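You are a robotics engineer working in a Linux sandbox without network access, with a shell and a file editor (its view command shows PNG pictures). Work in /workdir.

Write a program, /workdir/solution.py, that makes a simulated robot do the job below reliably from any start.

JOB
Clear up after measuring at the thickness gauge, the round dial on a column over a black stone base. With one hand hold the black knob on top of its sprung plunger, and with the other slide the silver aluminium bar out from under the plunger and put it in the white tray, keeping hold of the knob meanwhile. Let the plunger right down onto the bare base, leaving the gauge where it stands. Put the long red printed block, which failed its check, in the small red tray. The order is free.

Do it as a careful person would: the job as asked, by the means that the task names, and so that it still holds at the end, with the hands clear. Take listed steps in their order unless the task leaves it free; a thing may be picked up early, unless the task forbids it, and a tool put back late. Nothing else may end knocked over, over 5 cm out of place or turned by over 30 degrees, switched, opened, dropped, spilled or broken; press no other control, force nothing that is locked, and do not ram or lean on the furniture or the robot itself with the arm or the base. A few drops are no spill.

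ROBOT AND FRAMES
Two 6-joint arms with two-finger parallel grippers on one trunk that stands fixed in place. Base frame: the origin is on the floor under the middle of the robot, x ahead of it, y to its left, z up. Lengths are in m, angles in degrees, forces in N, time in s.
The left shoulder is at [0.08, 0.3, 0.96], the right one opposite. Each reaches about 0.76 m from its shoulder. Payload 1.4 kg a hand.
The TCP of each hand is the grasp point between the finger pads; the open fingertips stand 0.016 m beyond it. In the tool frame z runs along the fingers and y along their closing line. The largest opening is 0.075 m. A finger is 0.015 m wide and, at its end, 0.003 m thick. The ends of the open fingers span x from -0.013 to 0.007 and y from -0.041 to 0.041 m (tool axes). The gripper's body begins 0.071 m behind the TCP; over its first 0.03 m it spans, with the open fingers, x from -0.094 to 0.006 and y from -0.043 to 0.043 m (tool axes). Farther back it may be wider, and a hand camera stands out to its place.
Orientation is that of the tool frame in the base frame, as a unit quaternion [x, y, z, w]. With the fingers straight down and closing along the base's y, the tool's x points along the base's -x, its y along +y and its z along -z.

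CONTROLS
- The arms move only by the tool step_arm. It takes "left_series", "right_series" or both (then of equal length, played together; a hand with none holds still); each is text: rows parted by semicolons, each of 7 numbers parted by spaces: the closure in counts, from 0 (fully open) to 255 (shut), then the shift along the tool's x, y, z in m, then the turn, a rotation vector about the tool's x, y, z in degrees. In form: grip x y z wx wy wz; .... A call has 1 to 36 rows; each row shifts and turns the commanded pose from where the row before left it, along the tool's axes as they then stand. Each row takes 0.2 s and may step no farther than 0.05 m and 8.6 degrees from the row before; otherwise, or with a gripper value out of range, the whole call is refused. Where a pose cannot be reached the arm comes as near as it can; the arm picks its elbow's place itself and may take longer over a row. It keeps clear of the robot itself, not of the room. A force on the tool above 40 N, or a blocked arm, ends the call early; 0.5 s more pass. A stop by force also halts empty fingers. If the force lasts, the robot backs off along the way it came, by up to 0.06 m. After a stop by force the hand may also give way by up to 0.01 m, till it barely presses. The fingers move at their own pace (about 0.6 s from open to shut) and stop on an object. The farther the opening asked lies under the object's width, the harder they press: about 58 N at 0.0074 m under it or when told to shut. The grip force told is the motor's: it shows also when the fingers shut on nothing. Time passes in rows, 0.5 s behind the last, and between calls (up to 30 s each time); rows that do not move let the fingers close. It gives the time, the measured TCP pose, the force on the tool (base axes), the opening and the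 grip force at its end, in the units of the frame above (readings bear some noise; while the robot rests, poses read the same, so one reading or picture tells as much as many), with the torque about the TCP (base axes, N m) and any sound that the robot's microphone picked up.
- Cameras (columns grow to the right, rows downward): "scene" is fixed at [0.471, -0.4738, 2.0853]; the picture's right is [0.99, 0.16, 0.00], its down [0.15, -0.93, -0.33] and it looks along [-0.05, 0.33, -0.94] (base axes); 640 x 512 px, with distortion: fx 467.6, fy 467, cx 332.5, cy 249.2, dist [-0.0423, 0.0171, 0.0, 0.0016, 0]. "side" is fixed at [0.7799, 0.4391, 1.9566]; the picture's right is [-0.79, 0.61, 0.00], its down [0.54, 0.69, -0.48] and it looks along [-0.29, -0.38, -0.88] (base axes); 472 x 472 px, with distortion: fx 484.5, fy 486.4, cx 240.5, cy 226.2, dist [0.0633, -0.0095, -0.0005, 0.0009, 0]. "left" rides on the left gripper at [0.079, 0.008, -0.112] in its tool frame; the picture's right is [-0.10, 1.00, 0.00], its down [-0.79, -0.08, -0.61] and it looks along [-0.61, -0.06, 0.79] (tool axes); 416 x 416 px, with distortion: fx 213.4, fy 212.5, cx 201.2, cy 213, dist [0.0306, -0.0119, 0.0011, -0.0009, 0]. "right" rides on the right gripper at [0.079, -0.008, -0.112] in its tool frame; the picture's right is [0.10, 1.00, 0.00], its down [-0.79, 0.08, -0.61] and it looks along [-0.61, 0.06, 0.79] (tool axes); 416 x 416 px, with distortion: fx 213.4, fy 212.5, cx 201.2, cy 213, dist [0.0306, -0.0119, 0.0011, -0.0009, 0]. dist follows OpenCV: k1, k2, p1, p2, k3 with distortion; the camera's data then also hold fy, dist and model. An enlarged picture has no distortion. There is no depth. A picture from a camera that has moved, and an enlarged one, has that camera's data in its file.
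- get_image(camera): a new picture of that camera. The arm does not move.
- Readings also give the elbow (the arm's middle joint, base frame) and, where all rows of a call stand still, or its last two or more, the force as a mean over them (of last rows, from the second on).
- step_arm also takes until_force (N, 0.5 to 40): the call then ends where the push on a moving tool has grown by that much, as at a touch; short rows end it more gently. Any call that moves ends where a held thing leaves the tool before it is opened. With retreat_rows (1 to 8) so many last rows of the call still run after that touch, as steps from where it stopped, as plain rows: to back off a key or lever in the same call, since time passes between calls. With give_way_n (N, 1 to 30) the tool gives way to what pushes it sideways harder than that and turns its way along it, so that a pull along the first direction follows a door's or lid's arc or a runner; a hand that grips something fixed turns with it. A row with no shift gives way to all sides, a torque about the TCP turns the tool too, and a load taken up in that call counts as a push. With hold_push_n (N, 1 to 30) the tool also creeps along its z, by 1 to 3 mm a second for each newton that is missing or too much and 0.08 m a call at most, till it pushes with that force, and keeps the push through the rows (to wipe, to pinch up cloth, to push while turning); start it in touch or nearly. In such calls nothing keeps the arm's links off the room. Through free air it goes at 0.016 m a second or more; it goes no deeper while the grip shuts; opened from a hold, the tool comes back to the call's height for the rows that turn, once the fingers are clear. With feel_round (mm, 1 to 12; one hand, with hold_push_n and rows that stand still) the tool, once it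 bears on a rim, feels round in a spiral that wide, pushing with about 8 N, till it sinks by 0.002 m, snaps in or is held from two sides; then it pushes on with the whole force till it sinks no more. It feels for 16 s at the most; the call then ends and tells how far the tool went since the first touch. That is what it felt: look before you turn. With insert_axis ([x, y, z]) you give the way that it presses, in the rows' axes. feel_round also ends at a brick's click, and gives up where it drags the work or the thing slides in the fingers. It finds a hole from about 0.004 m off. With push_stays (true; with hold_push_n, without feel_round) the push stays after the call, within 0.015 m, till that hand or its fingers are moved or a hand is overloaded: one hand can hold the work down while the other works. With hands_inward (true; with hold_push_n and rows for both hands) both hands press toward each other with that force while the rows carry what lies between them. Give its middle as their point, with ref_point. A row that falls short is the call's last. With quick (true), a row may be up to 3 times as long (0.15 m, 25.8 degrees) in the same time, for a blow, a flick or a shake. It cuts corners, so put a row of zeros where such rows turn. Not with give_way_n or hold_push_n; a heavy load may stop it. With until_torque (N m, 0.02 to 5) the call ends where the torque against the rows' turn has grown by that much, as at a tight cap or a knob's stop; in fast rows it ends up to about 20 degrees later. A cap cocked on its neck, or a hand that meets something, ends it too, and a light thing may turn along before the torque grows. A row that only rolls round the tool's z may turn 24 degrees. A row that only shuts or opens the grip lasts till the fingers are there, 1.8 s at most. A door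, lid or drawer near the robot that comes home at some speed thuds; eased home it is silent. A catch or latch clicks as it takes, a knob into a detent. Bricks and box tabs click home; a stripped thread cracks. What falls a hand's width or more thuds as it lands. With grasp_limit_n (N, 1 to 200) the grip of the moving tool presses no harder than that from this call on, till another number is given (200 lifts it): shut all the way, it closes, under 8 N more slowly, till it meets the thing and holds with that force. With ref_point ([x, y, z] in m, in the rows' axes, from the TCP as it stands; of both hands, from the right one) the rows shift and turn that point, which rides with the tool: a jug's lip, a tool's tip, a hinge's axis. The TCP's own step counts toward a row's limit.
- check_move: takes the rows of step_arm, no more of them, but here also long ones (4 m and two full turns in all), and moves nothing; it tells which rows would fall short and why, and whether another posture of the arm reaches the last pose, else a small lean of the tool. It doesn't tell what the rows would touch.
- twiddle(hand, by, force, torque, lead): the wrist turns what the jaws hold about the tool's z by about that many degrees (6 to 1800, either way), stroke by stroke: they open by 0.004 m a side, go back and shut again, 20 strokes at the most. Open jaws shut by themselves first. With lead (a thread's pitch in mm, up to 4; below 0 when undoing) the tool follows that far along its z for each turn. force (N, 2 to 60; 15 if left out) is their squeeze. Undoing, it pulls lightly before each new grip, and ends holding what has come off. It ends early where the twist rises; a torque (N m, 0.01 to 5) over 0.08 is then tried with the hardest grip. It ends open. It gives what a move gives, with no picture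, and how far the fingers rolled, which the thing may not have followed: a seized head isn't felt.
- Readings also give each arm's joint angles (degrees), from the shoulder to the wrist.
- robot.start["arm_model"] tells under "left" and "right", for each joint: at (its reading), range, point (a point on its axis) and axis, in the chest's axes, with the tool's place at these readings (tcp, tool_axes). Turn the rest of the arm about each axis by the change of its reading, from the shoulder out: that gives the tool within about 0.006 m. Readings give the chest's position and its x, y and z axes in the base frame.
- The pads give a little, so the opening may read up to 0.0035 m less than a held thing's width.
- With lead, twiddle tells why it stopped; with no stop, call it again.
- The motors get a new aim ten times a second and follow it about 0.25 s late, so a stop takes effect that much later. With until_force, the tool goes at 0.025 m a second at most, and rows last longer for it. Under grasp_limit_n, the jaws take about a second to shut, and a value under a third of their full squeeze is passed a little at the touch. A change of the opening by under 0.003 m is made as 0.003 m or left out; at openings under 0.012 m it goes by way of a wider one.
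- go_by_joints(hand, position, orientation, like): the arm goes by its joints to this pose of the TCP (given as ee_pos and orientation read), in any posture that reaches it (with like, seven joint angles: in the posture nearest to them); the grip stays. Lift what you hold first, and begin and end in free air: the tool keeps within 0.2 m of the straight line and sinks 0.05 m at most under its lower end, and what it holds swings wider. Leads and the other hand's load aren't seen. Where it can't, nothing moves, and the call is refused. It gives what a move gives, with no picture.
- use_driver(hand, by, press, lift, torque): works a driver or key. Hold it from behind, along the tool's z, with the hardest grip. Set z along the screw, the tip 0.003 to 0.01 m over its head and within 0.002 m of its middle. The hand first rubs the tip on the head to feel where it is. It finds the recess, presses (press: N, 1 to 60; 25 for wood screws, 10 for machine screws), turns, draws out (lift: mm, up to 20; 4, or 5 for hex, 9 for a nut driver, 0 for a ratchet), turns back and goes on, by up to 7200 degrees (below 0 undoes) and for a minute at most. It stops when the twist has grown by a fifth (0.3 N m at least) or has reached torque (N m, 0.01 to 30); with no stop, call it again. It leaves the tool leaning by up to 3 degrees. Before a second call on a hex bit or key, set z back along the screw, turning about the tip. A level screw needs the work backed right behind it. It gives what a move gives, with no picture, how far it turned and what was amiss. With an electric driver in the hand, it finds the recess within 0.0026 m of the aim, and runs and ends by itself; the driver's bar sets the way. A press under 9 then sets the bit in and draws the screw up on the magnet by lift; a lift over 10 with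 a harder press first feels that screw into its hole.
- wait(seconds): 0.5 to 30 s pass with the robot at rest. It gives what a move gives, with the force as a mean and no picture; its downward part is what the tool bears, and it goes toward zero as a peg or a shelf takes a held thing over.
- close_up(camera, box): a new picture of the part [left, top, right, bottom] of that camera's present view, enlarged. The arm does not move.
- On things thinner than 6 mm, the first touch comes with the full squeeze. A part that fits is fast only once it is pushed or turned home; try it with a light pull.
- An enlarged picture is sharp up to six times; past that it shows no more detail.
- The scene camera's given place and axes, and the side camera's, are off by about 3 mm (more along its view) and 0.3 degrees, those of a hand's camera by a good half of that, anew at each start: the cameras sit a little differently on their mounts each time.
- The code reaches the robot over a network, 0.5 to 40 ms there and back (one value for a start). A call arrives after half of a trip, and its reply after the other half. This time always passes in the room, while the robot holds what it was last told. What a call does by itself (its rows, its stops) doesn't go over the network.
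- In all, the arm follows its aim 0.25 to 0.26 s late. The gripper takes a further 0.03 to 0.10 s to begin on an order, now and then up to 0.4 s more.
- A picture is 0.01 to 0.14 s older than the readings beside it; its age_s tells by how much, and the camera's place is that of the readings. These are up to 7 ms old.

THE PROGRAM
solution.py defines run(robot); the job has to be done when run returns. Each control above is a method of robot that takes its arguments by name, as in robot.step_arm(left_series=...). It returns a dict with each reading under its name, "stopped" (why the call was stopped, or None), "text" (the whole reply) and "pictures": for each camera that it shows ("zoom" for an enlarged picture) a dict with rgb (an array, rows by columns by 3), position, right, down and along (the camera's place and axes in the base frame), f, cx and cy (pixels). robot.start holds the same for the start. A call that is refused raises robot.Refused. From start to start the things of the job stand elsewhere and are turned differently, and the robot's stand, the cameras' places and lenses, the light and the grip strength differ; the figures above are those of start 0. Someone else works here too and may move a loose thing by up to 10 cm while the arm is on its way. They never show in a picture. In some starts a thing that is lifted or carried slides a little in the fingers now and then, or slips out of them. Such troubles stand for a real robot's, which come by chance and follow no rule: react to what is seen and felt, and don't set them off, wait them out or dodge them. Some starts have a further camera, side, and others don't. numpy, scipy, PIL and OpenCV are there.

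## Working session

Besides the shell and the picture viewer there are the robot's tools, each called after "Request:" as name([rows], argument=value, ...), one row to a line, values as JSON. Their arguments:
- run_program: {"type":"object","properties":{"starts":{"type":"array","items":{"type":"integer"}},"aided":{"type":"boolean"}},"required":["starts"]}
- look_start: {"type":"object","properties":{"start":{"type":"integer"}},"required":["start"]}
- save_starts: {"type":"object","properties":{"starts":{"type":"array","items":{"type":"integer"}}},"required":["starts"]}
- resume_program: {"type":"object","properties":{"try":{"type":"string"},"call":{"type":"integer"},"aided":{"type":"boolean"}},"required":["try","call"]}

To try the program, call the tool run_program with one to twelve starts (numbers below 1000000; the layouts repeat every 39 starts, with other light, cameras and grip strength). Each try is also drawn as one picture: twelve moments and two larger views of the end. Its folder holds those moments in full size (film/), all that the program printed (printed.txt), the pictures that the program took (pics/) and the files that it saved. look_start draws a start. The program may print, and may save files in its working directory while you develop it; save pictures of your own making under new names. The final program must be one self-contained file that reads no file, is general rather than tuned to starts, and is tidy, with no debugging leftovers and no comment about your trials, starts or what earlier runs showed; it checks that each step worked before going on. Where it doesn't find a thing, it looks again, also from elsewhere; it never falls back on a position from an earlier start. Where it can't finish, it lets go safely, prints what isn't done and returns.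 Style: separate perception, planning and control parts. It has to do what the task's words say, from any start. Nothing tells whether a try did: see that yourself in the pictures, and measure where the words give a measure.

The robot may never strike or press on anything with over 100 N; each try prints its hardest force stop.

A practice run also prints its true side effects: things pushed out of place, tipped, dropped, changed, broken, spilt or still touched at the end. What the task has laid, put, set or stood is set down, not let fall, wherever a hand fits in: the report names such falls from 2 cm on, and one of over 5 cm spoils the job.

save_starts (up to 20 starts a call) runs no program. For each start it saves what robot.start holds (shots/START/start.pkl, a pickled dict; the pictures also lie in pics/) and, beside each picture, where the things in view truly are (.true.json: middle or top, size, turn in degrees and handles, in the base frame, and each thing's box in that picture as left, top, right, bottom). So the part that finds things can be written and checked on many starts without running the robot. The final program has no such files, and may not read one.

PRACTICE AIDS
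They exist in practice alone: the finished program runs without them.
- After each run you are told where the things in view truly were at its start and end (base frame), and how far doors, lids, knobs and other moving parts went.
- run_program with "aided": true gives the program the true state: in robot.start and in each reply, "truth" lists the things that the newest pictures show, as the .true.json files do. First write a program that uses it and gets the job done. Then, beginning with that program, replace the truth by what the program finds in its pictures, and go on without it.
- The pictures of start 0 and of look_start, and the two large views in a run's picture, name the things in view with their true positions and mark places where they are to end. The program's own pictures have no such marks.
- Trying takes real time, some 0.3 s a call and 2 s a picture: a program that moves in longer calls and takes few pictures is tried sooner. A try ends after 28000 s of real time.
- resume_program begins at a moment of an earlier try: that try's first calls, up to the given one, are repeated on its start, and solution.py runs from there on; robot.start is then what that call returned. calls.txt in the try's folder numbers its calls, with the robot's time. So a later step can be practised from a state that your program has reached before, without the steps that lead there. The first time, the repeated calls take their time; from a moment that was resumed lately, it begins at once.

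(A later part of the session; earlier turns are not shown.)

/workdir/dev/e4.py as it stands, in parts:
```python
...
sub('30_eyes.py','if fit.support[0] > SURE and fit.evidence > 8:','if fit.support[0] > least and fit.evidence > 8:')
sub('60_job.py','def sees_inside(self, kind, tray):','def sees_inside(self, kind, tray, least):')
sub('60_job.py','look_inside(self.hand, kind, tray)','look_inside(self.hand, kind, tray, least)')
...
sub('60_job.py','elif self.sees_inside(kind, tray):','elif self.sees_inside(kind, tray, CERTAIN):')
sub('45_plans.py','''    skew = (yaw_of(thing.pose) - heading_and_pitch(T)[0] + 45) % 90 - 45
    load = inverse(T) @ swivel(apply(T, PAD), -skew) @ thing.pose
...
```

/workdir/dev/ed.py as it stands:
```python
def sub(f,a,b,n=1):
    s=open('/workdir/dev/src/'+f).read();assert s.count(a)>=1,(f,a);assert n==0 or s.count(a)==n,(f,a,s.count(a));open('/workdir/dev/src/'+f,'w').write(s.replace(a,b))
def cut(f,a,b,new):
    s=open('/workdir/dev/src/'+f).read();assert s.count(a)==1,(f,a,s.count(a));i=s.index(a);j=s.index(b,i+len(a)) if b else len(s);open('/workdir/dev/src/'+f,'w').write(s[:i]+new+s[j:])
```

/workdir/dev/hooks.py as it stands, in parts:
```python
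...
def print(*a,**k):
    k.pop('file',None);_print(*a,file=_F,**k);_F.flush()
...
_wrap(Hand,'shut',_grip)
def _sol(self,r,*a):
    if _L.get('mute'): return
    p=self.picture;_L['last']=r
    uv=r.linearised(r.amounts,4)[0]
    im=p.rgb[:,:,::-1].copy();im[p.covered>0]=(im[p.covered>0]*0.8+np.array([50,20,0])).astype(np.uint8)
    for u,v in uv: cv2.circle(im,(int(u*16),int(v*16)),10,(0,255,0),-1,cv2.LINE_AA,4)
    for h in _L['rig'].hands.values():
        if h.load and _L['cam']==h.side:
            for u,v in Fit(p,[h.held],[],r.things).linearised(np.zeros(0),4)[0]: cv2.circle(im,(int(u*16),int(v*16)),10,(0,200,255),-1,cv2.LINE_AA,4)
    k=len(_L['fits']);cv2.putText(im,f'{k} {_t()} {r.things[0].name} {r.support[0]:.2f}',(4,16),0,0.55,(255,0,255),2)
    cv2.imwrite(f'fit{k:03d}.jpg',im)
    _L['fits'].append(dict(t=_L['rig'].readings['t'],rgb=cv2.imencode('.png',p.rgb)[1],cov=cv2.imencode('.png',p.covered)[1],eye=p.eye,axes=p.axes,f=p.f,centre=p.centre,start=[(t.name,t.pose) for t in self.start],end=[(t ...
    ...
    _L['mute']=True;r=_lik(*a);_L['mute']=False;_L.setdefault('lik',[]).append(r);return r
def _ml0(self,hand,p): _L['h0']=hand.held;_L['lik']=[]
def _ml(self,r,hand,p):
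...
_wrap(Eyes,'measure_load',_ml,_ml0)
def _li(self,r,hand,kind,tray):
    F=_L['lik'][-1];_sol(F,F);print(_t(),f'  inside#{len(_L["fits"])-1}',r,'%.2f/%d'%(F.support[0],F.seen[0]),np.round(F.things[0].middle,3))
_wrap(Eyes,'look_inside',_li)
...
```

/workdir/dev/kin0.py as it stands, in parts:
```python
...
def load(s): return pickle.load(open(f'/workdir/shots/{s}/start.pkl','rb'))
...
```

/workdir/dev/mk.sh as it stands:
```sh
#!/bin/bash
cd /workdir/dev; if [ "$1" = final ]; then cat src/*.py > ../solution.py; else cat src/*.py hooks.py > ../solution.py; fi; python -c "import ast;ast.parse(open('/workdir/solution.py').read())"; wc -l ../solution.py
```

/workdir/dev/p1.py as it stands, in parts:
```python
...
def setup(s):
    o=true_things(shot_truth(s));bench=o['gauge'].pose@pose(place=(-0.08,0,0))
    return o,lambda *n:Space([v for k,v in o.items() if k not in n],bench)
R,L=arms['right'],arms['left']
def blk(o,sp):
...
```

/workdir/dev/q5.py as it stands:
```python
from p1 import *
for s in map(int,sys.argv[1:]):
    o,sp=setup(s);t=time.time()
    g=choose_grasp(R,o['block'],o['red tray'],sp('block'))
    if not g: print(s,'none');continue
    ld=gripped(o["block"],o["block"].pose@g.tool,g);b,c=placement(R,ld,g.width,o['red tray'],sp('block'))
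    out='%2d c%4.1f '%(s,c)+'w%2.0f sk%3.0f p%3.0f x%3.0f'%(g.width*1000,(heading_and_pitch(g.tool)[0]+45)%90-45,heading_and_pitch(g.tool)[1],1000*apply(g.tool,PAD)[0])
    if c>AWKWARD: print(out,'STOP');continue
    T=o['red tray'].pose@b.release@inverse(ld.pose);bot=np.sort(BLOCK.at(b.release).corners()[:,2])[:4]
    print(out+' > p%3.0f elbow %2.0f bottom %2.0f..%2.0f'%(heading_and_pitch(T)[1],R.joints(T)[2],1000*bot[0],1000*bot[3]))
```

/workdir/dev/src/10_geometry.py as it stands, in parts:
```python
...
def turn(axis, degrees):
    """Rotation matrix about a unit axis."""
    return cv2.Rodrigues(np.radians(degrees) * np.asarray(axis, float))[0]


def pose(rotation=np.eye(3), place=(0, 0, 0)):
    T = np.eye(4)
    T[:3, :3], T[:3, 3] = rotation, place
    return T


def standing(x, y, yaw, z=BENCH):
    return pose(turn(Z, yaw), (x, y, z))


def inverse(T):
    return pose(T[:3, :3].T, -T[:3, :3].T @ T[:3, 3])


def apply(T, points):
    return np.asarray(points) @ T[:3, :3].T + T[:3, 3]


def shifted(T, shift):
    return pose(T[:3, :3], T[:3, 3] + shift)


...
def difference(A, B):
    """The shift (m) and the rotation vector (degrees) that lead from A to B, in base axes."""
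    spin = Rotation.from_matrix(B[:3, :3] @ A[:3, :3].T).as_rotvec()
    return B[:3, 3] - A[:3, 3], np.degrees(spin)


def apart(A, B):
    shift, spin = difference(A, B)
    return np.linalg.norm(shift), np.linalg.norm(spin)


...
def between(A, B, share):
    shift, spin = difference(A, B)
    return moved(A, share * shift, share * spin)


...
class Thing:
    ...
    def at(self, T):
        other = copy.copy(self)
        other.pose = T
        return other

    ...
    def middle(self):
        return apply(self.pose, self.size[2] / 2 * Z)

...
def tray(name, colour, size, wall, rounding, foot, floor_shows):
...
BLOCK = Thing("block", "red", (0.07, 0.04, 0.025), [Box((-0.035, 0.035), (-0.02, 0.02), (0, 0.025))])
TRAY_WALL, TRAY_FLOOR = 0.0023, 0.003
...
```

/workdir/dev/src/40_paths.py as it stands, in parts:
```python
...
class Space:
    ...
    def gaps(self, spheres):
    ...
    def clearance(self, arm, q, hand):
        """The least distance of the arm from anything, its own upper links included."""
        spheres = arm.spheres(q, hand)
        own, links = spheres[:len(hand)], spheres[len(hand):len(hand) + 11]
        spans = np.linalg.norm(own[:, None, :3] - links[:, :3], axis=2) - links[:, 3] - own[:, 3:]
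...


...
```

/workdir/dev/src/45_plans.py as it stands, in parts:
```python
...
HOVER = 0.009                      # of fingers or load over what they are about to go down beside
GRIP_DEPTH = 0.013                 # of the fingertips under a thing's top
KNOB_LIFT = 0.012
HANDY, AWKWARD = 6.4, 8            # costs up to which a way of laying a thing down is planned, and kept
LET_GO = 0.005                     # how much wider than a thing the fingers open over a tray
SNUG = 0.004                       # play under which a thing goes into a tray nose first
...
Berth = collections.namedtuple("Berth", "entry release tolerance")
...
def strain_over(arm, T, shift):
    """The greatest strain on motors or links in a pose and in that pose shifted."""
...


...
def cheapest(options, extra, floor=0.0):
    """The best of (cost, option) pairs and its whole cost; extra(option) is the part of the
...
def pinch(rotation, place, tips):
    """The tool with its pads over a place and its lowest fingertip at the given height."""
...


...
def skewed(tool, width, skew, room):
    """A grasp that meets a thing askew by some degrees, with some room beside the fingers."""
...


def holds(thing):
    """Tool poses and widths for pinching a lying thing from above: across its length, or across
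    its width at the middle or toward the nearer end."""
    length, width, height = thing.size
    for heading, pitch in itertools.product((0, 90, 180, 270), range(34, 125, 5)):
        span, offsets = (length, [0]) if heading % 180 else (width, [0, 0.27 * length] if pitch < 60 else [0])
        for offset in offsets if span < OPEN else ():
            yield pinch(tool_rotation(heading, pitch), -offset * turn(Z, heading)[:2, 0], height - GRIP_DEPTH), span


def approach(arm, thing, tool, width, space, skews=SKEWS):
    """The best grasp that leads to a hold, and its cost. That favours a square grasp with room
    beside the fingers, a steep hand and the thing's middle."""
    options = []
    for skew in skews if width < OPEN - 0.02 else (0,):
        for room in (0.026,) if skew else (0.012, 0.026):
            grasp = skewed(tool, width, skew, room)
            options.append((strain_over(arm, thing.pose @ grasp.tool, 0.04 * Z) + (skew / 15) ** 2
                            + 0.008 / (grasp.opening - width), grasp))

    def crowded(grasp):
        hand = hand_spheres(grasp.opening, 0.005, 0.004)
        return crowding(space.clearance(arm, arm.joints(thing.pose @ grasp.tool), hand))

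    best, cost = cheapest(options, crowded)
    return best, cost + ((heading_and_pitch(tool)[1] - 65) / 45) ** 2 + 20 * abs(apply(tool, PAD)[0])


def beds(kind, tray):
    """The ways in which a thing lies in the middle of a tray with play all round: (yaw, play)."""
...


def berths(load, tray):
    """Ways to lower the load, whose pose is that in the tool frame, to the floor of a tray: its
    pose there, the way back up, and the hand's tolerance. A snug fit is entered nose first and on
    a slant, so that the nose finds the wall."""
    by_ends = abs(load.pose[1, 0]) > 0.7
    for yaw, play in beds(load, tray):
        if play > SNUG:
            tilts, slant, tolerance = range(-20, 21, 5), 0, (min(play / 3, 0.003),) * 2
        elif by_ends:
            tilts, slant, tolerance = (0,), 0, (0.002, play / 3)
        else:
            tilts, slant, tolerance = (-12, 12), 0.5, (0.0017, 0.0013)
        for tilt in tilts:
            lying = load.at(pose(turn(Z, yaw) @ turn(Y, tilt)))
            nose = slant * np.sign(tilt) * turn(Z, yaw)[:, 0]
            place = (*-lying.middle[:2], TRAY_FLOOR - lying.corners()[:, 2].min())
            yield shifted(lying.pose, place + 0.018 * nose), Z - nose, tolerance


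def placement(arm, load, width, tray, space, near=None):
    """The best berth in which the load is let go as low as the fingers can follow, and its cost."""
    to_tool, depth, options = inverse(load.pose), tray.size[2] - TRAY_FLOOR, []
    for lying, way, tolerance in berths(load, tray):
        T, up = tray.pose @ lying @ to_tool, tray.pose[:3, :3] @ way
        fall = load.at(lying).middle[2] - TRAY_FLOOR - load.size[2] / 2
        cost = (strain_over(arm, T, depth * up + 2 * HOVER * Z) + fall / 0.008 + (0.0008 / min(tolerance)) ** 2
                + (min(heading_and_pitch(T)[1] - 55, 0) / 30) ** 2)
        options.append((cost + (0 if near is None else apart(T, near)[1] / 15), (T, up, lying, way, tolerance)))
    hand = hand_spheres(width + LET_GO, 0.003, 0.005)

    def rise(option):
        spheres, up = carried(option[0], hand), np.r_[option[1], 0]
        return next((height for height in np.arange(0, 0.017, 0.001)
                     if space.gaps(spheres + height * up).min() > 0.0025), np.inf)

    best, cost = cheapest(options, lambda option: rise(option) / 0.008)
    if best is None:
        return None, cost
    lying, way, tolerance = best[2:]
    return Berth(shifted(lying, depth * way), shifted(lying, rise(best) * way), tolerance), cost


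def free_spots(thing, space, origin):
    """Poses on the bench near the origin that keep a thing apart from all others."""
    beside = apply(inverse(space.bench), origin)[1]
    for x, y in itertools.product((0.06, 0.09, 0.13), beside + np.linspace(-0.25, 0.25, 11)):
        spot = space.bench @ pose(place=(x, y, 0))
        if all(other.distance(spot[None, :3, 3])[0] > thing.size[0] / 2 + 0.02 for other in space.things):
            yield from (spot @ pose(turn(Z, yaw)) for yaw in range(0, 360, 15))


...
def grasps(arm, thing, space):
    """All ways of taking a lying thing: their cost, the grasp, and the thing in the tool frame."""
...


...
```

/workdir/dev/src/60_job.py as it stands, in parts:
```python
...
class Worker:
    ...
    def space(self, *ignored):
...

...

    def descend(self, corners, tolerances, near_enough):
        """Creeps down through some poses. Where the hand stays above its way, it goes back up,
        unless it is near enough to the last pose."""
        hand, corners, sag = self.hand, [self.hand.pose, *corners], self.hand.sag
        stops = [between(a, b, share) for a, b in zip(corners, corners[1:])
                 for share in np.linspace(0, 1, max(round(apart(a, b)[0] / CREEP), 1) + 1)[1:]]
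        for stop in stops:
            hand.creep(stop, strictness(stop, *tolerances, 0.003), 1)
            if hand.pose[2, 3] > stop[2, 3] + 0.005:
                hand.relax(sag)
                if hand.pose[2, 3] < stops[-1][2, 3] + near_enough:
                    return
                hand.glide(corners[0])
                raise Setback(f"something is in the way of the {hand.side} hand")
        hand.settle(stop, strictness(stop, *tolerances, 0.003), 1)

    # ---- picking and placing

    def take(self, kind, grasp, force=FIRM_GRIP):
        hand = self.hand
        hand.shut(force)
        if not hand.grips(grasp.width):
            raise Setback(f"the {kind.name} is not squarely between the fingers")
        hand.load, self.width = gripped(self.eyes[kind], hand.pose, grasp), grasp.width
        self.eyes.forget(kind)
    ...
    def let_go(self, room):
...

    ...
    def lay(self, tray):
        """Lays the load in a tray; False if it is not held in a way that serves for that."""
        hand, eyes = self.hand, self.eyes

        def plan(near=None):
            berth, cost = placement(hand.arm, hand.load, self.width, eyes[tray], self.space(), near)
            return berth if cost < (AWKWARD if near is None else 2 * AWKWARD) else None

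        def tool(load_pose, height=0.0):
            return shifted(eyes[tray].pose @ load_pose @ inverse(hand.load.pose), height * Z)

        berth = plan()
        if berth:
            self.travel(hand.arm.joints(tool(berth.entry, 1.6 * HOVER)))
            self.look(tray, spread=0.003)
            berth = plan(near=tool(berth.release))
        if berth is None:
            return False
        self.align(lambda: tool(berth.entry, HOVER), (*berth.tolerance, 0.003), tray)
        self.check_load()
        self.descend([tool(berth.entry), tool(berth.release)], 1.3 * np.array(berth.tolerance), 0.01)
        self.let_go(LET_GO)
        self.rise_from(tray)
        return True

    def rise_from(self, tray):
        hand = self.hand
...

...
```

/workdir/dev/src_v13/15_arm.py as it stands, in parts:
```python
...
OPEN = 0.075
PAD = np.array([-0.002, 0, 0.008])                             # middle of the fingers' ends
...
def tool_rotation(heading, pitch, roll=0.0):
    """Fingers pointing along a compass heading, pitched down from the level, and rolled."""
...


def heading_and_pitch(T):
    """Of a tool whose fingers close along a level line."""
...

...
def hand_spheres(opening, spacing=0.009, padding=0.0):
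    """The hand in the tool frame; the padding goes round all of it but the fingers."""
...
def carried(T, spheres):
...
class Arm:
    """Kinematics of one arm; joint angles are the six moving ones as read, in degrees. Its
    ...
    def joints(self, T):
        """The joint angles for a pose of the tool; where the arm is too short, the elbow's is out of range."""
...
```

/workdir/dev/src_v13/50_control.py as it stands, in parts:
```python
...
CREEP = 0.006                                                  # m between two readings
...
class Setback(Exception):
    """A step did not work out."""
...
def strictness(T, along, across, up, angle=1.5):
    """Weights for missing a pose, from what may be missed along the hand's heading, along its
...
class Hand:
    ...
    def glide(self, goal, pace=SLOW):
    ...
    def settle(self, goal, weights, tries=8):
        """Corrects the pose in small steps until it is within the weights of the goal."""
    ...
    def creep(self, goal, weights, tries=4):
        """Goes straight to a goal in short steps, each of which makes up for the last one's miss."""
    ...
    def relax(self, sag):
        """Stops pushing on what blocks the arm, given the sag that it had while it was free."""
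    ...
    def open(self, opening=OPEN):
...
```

```bash
cd /workdir/dev; export OMP_NUM_THREADS=1 OPENBLAS_NUM_THREADS=1; cat > e5.py <<'E'
from ed import *
cut('45_plans.py','def berths(','def free_spots(','''def berths(load, tray):
    """Ways to lower the load, whose pose is that in the tool frame, to the floor of a tray. A snug
    fit is entered nose first and on a slant, so that the nose finds the wall."""
    by_ends = abs(load.pose[1, 0]) > 0.7
    for yaw, play in beds(load, tray):
        if play > SNUG:
            tilts, slant, tolerance = range(-20, 21, 5), 0, (min(play / 3, 0.003),) * 2
        elif by_ends:
            tilts, slant, tolerance = (0,), 0, (0.002, play / 3)
        else:
            tilts, slant, tolerance = (-12, 12), 1, (0.0017, 0.0013)
        for tilt in tilts:
            lying = load.at(pose(turn(Z, yaw) @ turn(Y, tilt)))
            nose = slant * np.sign(tilt) * turn(Z, yaw)[:, 0]
            centred = shifted(lying.pose, (*-lying.middle[:2], -lying.corners()[:, 2].min()))
            yield Berth(shifted(centred, tray.size[2] * Z - 0.0025 * nose),
                        shifted(centred, TRAY_FLOOR * Z + 0.007 * nose), tolerance)


def placement(arm, load, width, tray, space, near=None):
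    """The best berth in which the load is let go as low as the fingers can follow, and its cost."""
    to_tool, options = inverse(load.pose), []
    for berth in berths(load, tray):
        T = tray.pose @ berth.release @ to_tool
        way_in = difference(T, tray.pose @ berth.entry @ to_tool)[0] + 2 * HOVER * Z
        fall = load.at(berth.release).middle[2] - TRAY_FLOOR - load.size[2] / 2
        cost = (strain_over(arm, T, way_in) + fall / 0.008 + (0.0008 / min(berth.tolerance)) ** 2
                + (min(heading_and_pitch(T)[1] - 55, 0) / 30) ** 2)
        options.append((cost + (0 if near is None else apart(T, near)[1] / 15), berth))
    hand = hand_spheres(width + LET_GO, 0.003, 0.005)

    def rise(berth):
        spheres = carried(tray.pose @ berth.release @ to_tool, hand)
        return next((height for height in np.arange(0, 0.017, 0.001)
                     if space.gaps(spheres + (0, 0, height, 0)).min() > 0.0025), np.inf)

    def extra(berth):
        height, snug = rise(berth), min(berth.tolerance) < SNUG / 3
        tail = load.at(berth.release).corners()[:, 2].max() - load.size[2] + height
        return height / 0.008 + (max(tail - tray.size[2] + 0.002, 0) / 0.003 if snug else 0)

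    best, cost = cheapest(options, extra)
    return best and best._replace(release=shifted(best.release, rise(best) * Z)), cost


''')
cut('60_job.py','    def descend(','    # ---- picking and placing','''    def descend(self, corners, tolerances, near_enough):
        """Creeps down through some poses. Where the hand stays above its way, it ends over the
        last pose if it is near enough to that, and else goes back up."""
        hand, corners, sag = self.hand, [self.hand.pose, *corners], self.hand.sag
        stops = [between(a, b, share) for a, b in zip(corners, corners[1:])
                 for share in np.linspace(0, 1, max(round(apart(a, b)[0] / CREEP), 1) + 1)[1:]]
        end = stops[-1]
        for stop in stops:
            hand.creep(stop, strictness(stop, *tolerances, 0.003), 1)
            if hand.pose[2, 3] > stop[2, 3] + 0.005:
                hand.relax(sag)
                if hand.pose[2, 3] > end[2, 3] + near_enough:
                    hand.glide(corners[0])
                    raise Setback(f"something is in the way of the {hand.side} hand")
                end = shifted(end, (hand.pose[2, 3] - end[2, 3]) * Z)
                break
        hand.settle(end, strictness(end, *tolerances, 0.003), 1)

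''')
sub('60_job.py','''        self.let_go(LET_GO)
        self.rise_from(tray)
''','''        self.let_go(LET_GO)
        if hand.opening < self.width + LET_GO - 0.0007:        # the fingers bear on the walls
            hand.open(self.width + 0.001)
        self.rise_from(tray)
''')
E
python e5.py; sed -i "s/^def _sol(self/def _op(self,r,*a): print(_t(),'   open',self.side[0],['%.1f'%(1e3*x) for x in a],'%.1f'%(1000*self.opening),_L['rig'].readings[self.side+'_grip_force'])\n_wrap(Hand,'open',_op)\ndef _sol(self/; s/def _li(self,r,hand,kind,tray):/def _li(self,r,hand,kind,tray,*a):/; s/F=_L\['lik'\]\[-1\];_sol(F,F)/F=_L['fi'];_sol(F,F)/" hooks.py; sed -i "s/^def _ml0/_fi=fit_inside\ndef fit_inside(*a):\n    _L['fi']=_fi(*a);return _L['fi']\ndef _ml0/" hooks.py; (python q5.py $(seq 0 2 38) > o1 &  python q5.py $(seq 1 2 38) > o2; wait); sort -n o1 o2
```

```text
 0 c 2.4 w40 sk  0 p 59 x  0 > p 47 elbow 63 bottom 10..25
 1 c 6.0 w70 sk  0 p 39 x  0 > p 39 elbow 37 bottom 16..16
 2 c 2.5 w40 sk  0 p 54 x  0 > p 42 elbow 63 bottom 10..25
 3 c 3.0 w70 sk  0 p 49 x  0 > p 49 elbow 60 bottom 16..16
 4 c 3.8 w40 sk  0 p 34 x  0 > p 22 elbow 48 bottom  9..24
 5 c 2.1 w40 sk-20 p 49 x  0 > p 61 elbow 101 bottom  9..24
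 6 c 2.6 w40 sk  0 p 54 x  0 > p 42 elbow 59 bottom 10..25
7 none
 8 c 2.4 w40 sk  0 p 59 x  0 > p 47 elbow 62 bottom 10..25
 9 c 1.6 w40 sk  0 p 49 x 19 > p 61 elbow 72 bottom  5..20
10 c 1.7 w40 sk  0 p 54 x-19 > p 66 elbow 63 bottom  5..20
11 c 2.5 w70 sk -0 p 49 x  0 > p 49 elbow 89 bottom 16..16
12 c 1.6 w40 sk-10 p 49 x 19 > p 61 elbow 88 bottom  5..20
13 c 2.8 w40 sk  0 p 49 x  0 > p 37 elbow 58 bottom 10..25
14 c 1.6 w40 sk  0 p 49 x-19 > p 61 elbow 72 bottom  5..20
15 c 2.6 w70 sk -0 p 44 x  0 > p 44 elbow 107 bottom 16..16
16 c 3.0 w70 sk  0 p 39 x  0 > p 39 elbow 51 bottom 16..16
17 none
18 c 2.6 w40 sk  0 p 54 x  0 > p 42 elbow 58 bottom 10..25
19 c 1.7 w40 sk-30 p 39 x 19 > p 51 elbow 82 bottom  6..21
20 c 1.7 w40 sk  0 p 54 x-19 > p 66 elbow 69 bottom  5..20
21 c 1.9 w40 sk  0 p 39 x-19 > p 51 elbow 51 bottom  6..21
22 c 2.5 w40 sk  0 p 54 x  0 > p 42 elbow 61 bottom 10..25
23 c 2.6 w40 sk  0 p 49 x  0 > p 37 elbow 68 bottom 10..25
24 c 2.5 w40 sk  0 p 54 x  0 > p 42 elbow 68 bottom 10..25
25 c 2.3 w40 sk  0 p 64 x  0 > p 52 elbow 66 bottom 10..25
26 c 2.4 w40 sk 10 p 54 x  0 > p 42 elbow 89 bottom 10..25
27 c 2.8 w40 sk  0 p 44 x  0 > p 32 elbow 61 bottom  9..24
28 c 2.6 w70 sk  0 p 54 x  0 > p 54 elbow 66 bottom 16..16
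29 c 1.7 w40 sk  0 p 49 x-19 > p 61 elbow 62 bottom  5..20
30 c 1.6 w40 sk  0 p 49 x 19 > p 61 elbow 102 bottom  5..20
31 c 1.7 w40 sk  0 p 49 x-19 > p 61 elbow 63 bottom  5..20
32 none
33 c 2.4 w40 sk  0 p 59 x  0 > p 47 elbow 66 bottom 10..25
34 c 2.6 w70 sk  0 p 49 x  0 > p 49 elbow 73 bottom 16..16
35 c 2.6 w70 sk  0 p 54 x  0 > p 54 elbow 66 bottom 16..16
36 c inf w40 sk 20 p 39 x 19 STOP
37 c 1.6 w40 sk  0 p 54 x-19 > p 66 elbow 78 bottom  5..20
38 c 5.8 w40 sk-30 p 39 x -0 > p 27 elbow 85 bottom 16..31
```

```bash
cd /workdir/dev; export OMP_NUM_THREADS=1 OPENBLAS_NUM_THREADS=1; cat > e6.py <<'E'
from ed import *
cut('45_plans.py','def holds(','def approach(','''def holds(thing):
    """Tool poses and widths for pinching a lying thing from above, at its middle or toward its
    nearer end. At the farthest reach the fingers take it by the very edge."""
    for heading, pitch in itertools.product((0, 90, 180, 270), range(LEAST_PITCH, 125, 5)):
        along, across = np.abs(thing.size[:2] @ turn(Z, heading)[:2, :2])
        offsets = [0] + [0.27 * along] * (along > across and pitch < 60) + [along / 2 - 0.007] * (pitch == LEAST_PITCH)
        for offset in offsets if across < OPEN else ():
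            place = -offset * turn(Z, heading)[:2, 0]
            yield pinch(tool_rotation(heading, pitch), place, thing.size[2] - GRIP_DEPTH), across


''')
sub('45_plans.py','''KNOB_LIFT = 0.012
''','''LEAST_PITCH = 34                   # of a hand whose camera has to stay above the bench
KNOB_LIFT = 0.012
''')
sub('45_plans.py','''+ 20 * abs(apply(tool, PAD)[0])''','''+ off_centre(thing, tool)''')
sub('45_plans.py','''def approach(''','''def off_centre(thing, tool):
    """Cost of holding a thing away from its middle; it leaps where little of the pads is on it."""
    offset = np.abs(apply(tool, PAD)[:2])
    return 20 * offset.sum() + 5 * ((thing.size[:2] / 2 - offset).min() < 0.009)


def approach(''')
E
python e6.py; cat > q7.py <<'E'
from p1 import *
o,sp=setup(4);o['block']=BLOCK.at(standing(0.695,-0.629,-16))
print(sorted([(round(c,1),g.width,*np.round(heading_and_pitch(g.tool)),apply(g.tool,PAD)) for c,g,l in grasps(R,o['block'],sp('block'))],key=lambda x:x[0])[:4])
print(blk(o,sp))
o,sp=setup(19);B=o['bar'].at(standing(0.55,0.15,30));o['bar']=B
print(sorted([(round(c,1),g.width,*np.round(heading_and_pitch(g.tool)),apply(g.tool,PAD)) for c,g,l in grasps(L,B,sp('bar'))],key=lambda x:x[0])[:2])
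E
python q7.py; ./mk.sh
```

```text
2458 ../solution.py
Traceback (most recent call last):
  File "/workdir/dev/q7.py", line 3, in <module>
    print(sorted([(round(c,1),g.width,*np.round(heading_and_pitch(g.tool)),apply(g.tool,PAD)) for c,g,l in grasps(R,o['block'],sp('block'))],key=lambda x:x[0])[:4])
                                                                                                           ~~~~~~^^^^^^^^^^^^^^^^^^^^^^^^^^
  File "solution_src", line 1446, in grasps
  File "solution_src", line 1330, in holds
TypeError: can't multiply sequence by non-int of type 'numpy.bool'
```

```bash
cd /workdir/dev; export OMP_NUM_THREADS=1 OPENBLAS_NUM_THREADS=1; cat > e7.py <<'E'
from ed import *
sub('45_plans.py','''        offsets = [0] + [0.27 * along] * (along > across and pitch < 60) + [along / 2 - 0.007] * (pitch == LEAST_PITCH)
''','''        offsets = [0, 0.27 * along] if along > across and pitch < 60 else [0]
        offsets += [along / 2 - 0.007] if pitch == LEAST_PITCH else []
''')
E
python e7.py; python q7.py; ./mk.sh
```

```text
[]
blk NONE                                            
[(np.float64(1.4), np.float64(0.02), np.float64(0.0), np.float64(59.0), array([-0.0324,  0.    ,  0.018 ])), (np.float64(1.5), np.float64(0.02), np.float64(0.0), np.float64(44.0), array([0.    , 0.    , 0.0183]))]
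2459 ../solution.py
```

```bash
cd /workdir/dev; export OMP_NUM_THREADS=1 OPENBLAS_NUM_THREADS=1; cat > q7.py <<'E'
from p1 import *
o,sp=setup(4);B=o['block']=BLOCK.at(standing(0.695,-0.629,-16));S=sp('block');print(R.errors)
for tool,w in holds(B):
    h,p=heading_and_pitch(tool)
    if abs(h)<1 and p<36:
      for sk in(0,-10):
        g=skewed(tool,w,sk,0.012);T=B.pose@g.tool;q=R.joints(T)
        print(apply(tool,PAD),sk,q,Arm('right').joints(T)[2],R.joints(shifted(T,0.04*Z))[2],S.clearance(R,q,hand_spheres(g.opening,.005,.004)))
E
python q7.py
```

```text
[0. 0. 0. 0. 0. 0. 0. 0. 0. 0. 0. 0.]
[0.     0.     0.0231] 0 [-29.6832  81.2937   9.6693  33.8058  78.6904  -7.7527] 9.669260161797268 5.622156784754103 -0.001668547433011907
[0.     0.     0.0231] -10 [-27.672   80.5499  11.2293  32.2322  88.6139  -0.9352] 11.229251984378166 7.209934107977048 -0.0009858390226703366
[-0.0189  0.      0.0231] 0 [-30.1258  68.5297  34.9998  21.2906  78.3268  -8.0105] 34.999843438177386 13.603504595170653 8.865748781007946e-05
[-0.0189  0.      0.0231] -10 [-28.0526  66.5821  39.0261  18.4089  88.2985  -1.1481] 39.02613960606201 26.72897168995916 8.86574878103015e-05
[-0.028   0.      0.0231] 0 [-30.3491  64.1051  43.6611  17.0805  78.1436  -8.1408] 43.66114819872435 34.11199057941204 8.865748781019048e-05
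[-0.028   0.      0.0231] -10 [-28.2446  62.6231  46.7352  14.6621  88.1392  -1.2556] 46.73519029646607 38.38364471024942 8.86574878103015e-05
```

```bash
cd /workdir/dev; export OMP_NUM_THREADS=1 OPENBLAS_NUM_THREADS=1; cat > e8.py <<'E'
from ed import *
sub('45_plans.py','''LEAST_PITCH = 34                   # of a hand whose camera has to stay above the bench
''','')
sub('45_plans.py','range(LEAST_PITCH, 125, 5)','range(30, 125, 5)')
sub('45_plans.py','if pitch == LEAST_PITCH else','if pitch < 40 else')
E
python e8.py; cat > q7.py <<'E'
from p1 import *
o,sp=setup(4);o['block']=BLOCK.at(standing(0.695,-0.629,-16))
print(sorted([(round(c,1),g.width,*np.round(heading_and_pitch(g.tool)),apply(g.tool,PAD)) for c,g,l in grasps(R,o['block'],sp('block'))],key=lambda x:x[0])[:2])
print(blk(o,sp))
E
python q7.py; (python q5.py $(seq 0 2 38) > o1 &  python q5.py $(seq 1 2 38) > o2; wait); sort -n o1 o2 | awk '$3+0>3.2 || /none|STOP|c[0-9]/' ; ./mk.sh
```

```text
[(np.float64(9.2), np.float64(0.04), np.float64(-10.0), np.float64(35.0), array([-0.028 ,  0.    ,  0.0231]))]
c 5.8 w40 sk-10 p 35 x-28 room 29 > p 23 room 43 fall 19
 4 c 4.0 w40 sk  0 p 35 x  0 > p 23 elbow 45 bottom  9..24
 7 c inf w40 sk 10 p 40 x-19 STOP
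17 none
32 none
36 c inf w40 sk 10 p 35 x 19 STOP
2458 ../solution.py
```

```bash
cd /workdir/dev; export OMP_NUM_THREADS=1 OPENBLAS_NUM_THREADS=1; sed -i 's|max(tail - tray.size\[2\] + 0.002, 0) / 0.003|max(tail - tray.size[2] + 0.002, 0) / 0.002|' src/45_plans.py; python q7.py; ./mk.sh
```

```text
[(np.float64(9.2), np.float64(0.04), np.float64(-10.0), np.float64(35.0), array([-0.028 ,  0.    ,  0.0231]))]
c 6.6 w40 sk-10 p 35 x-28 room 29 > p 23 room 43 fall 19
2458 ../solution.py
```

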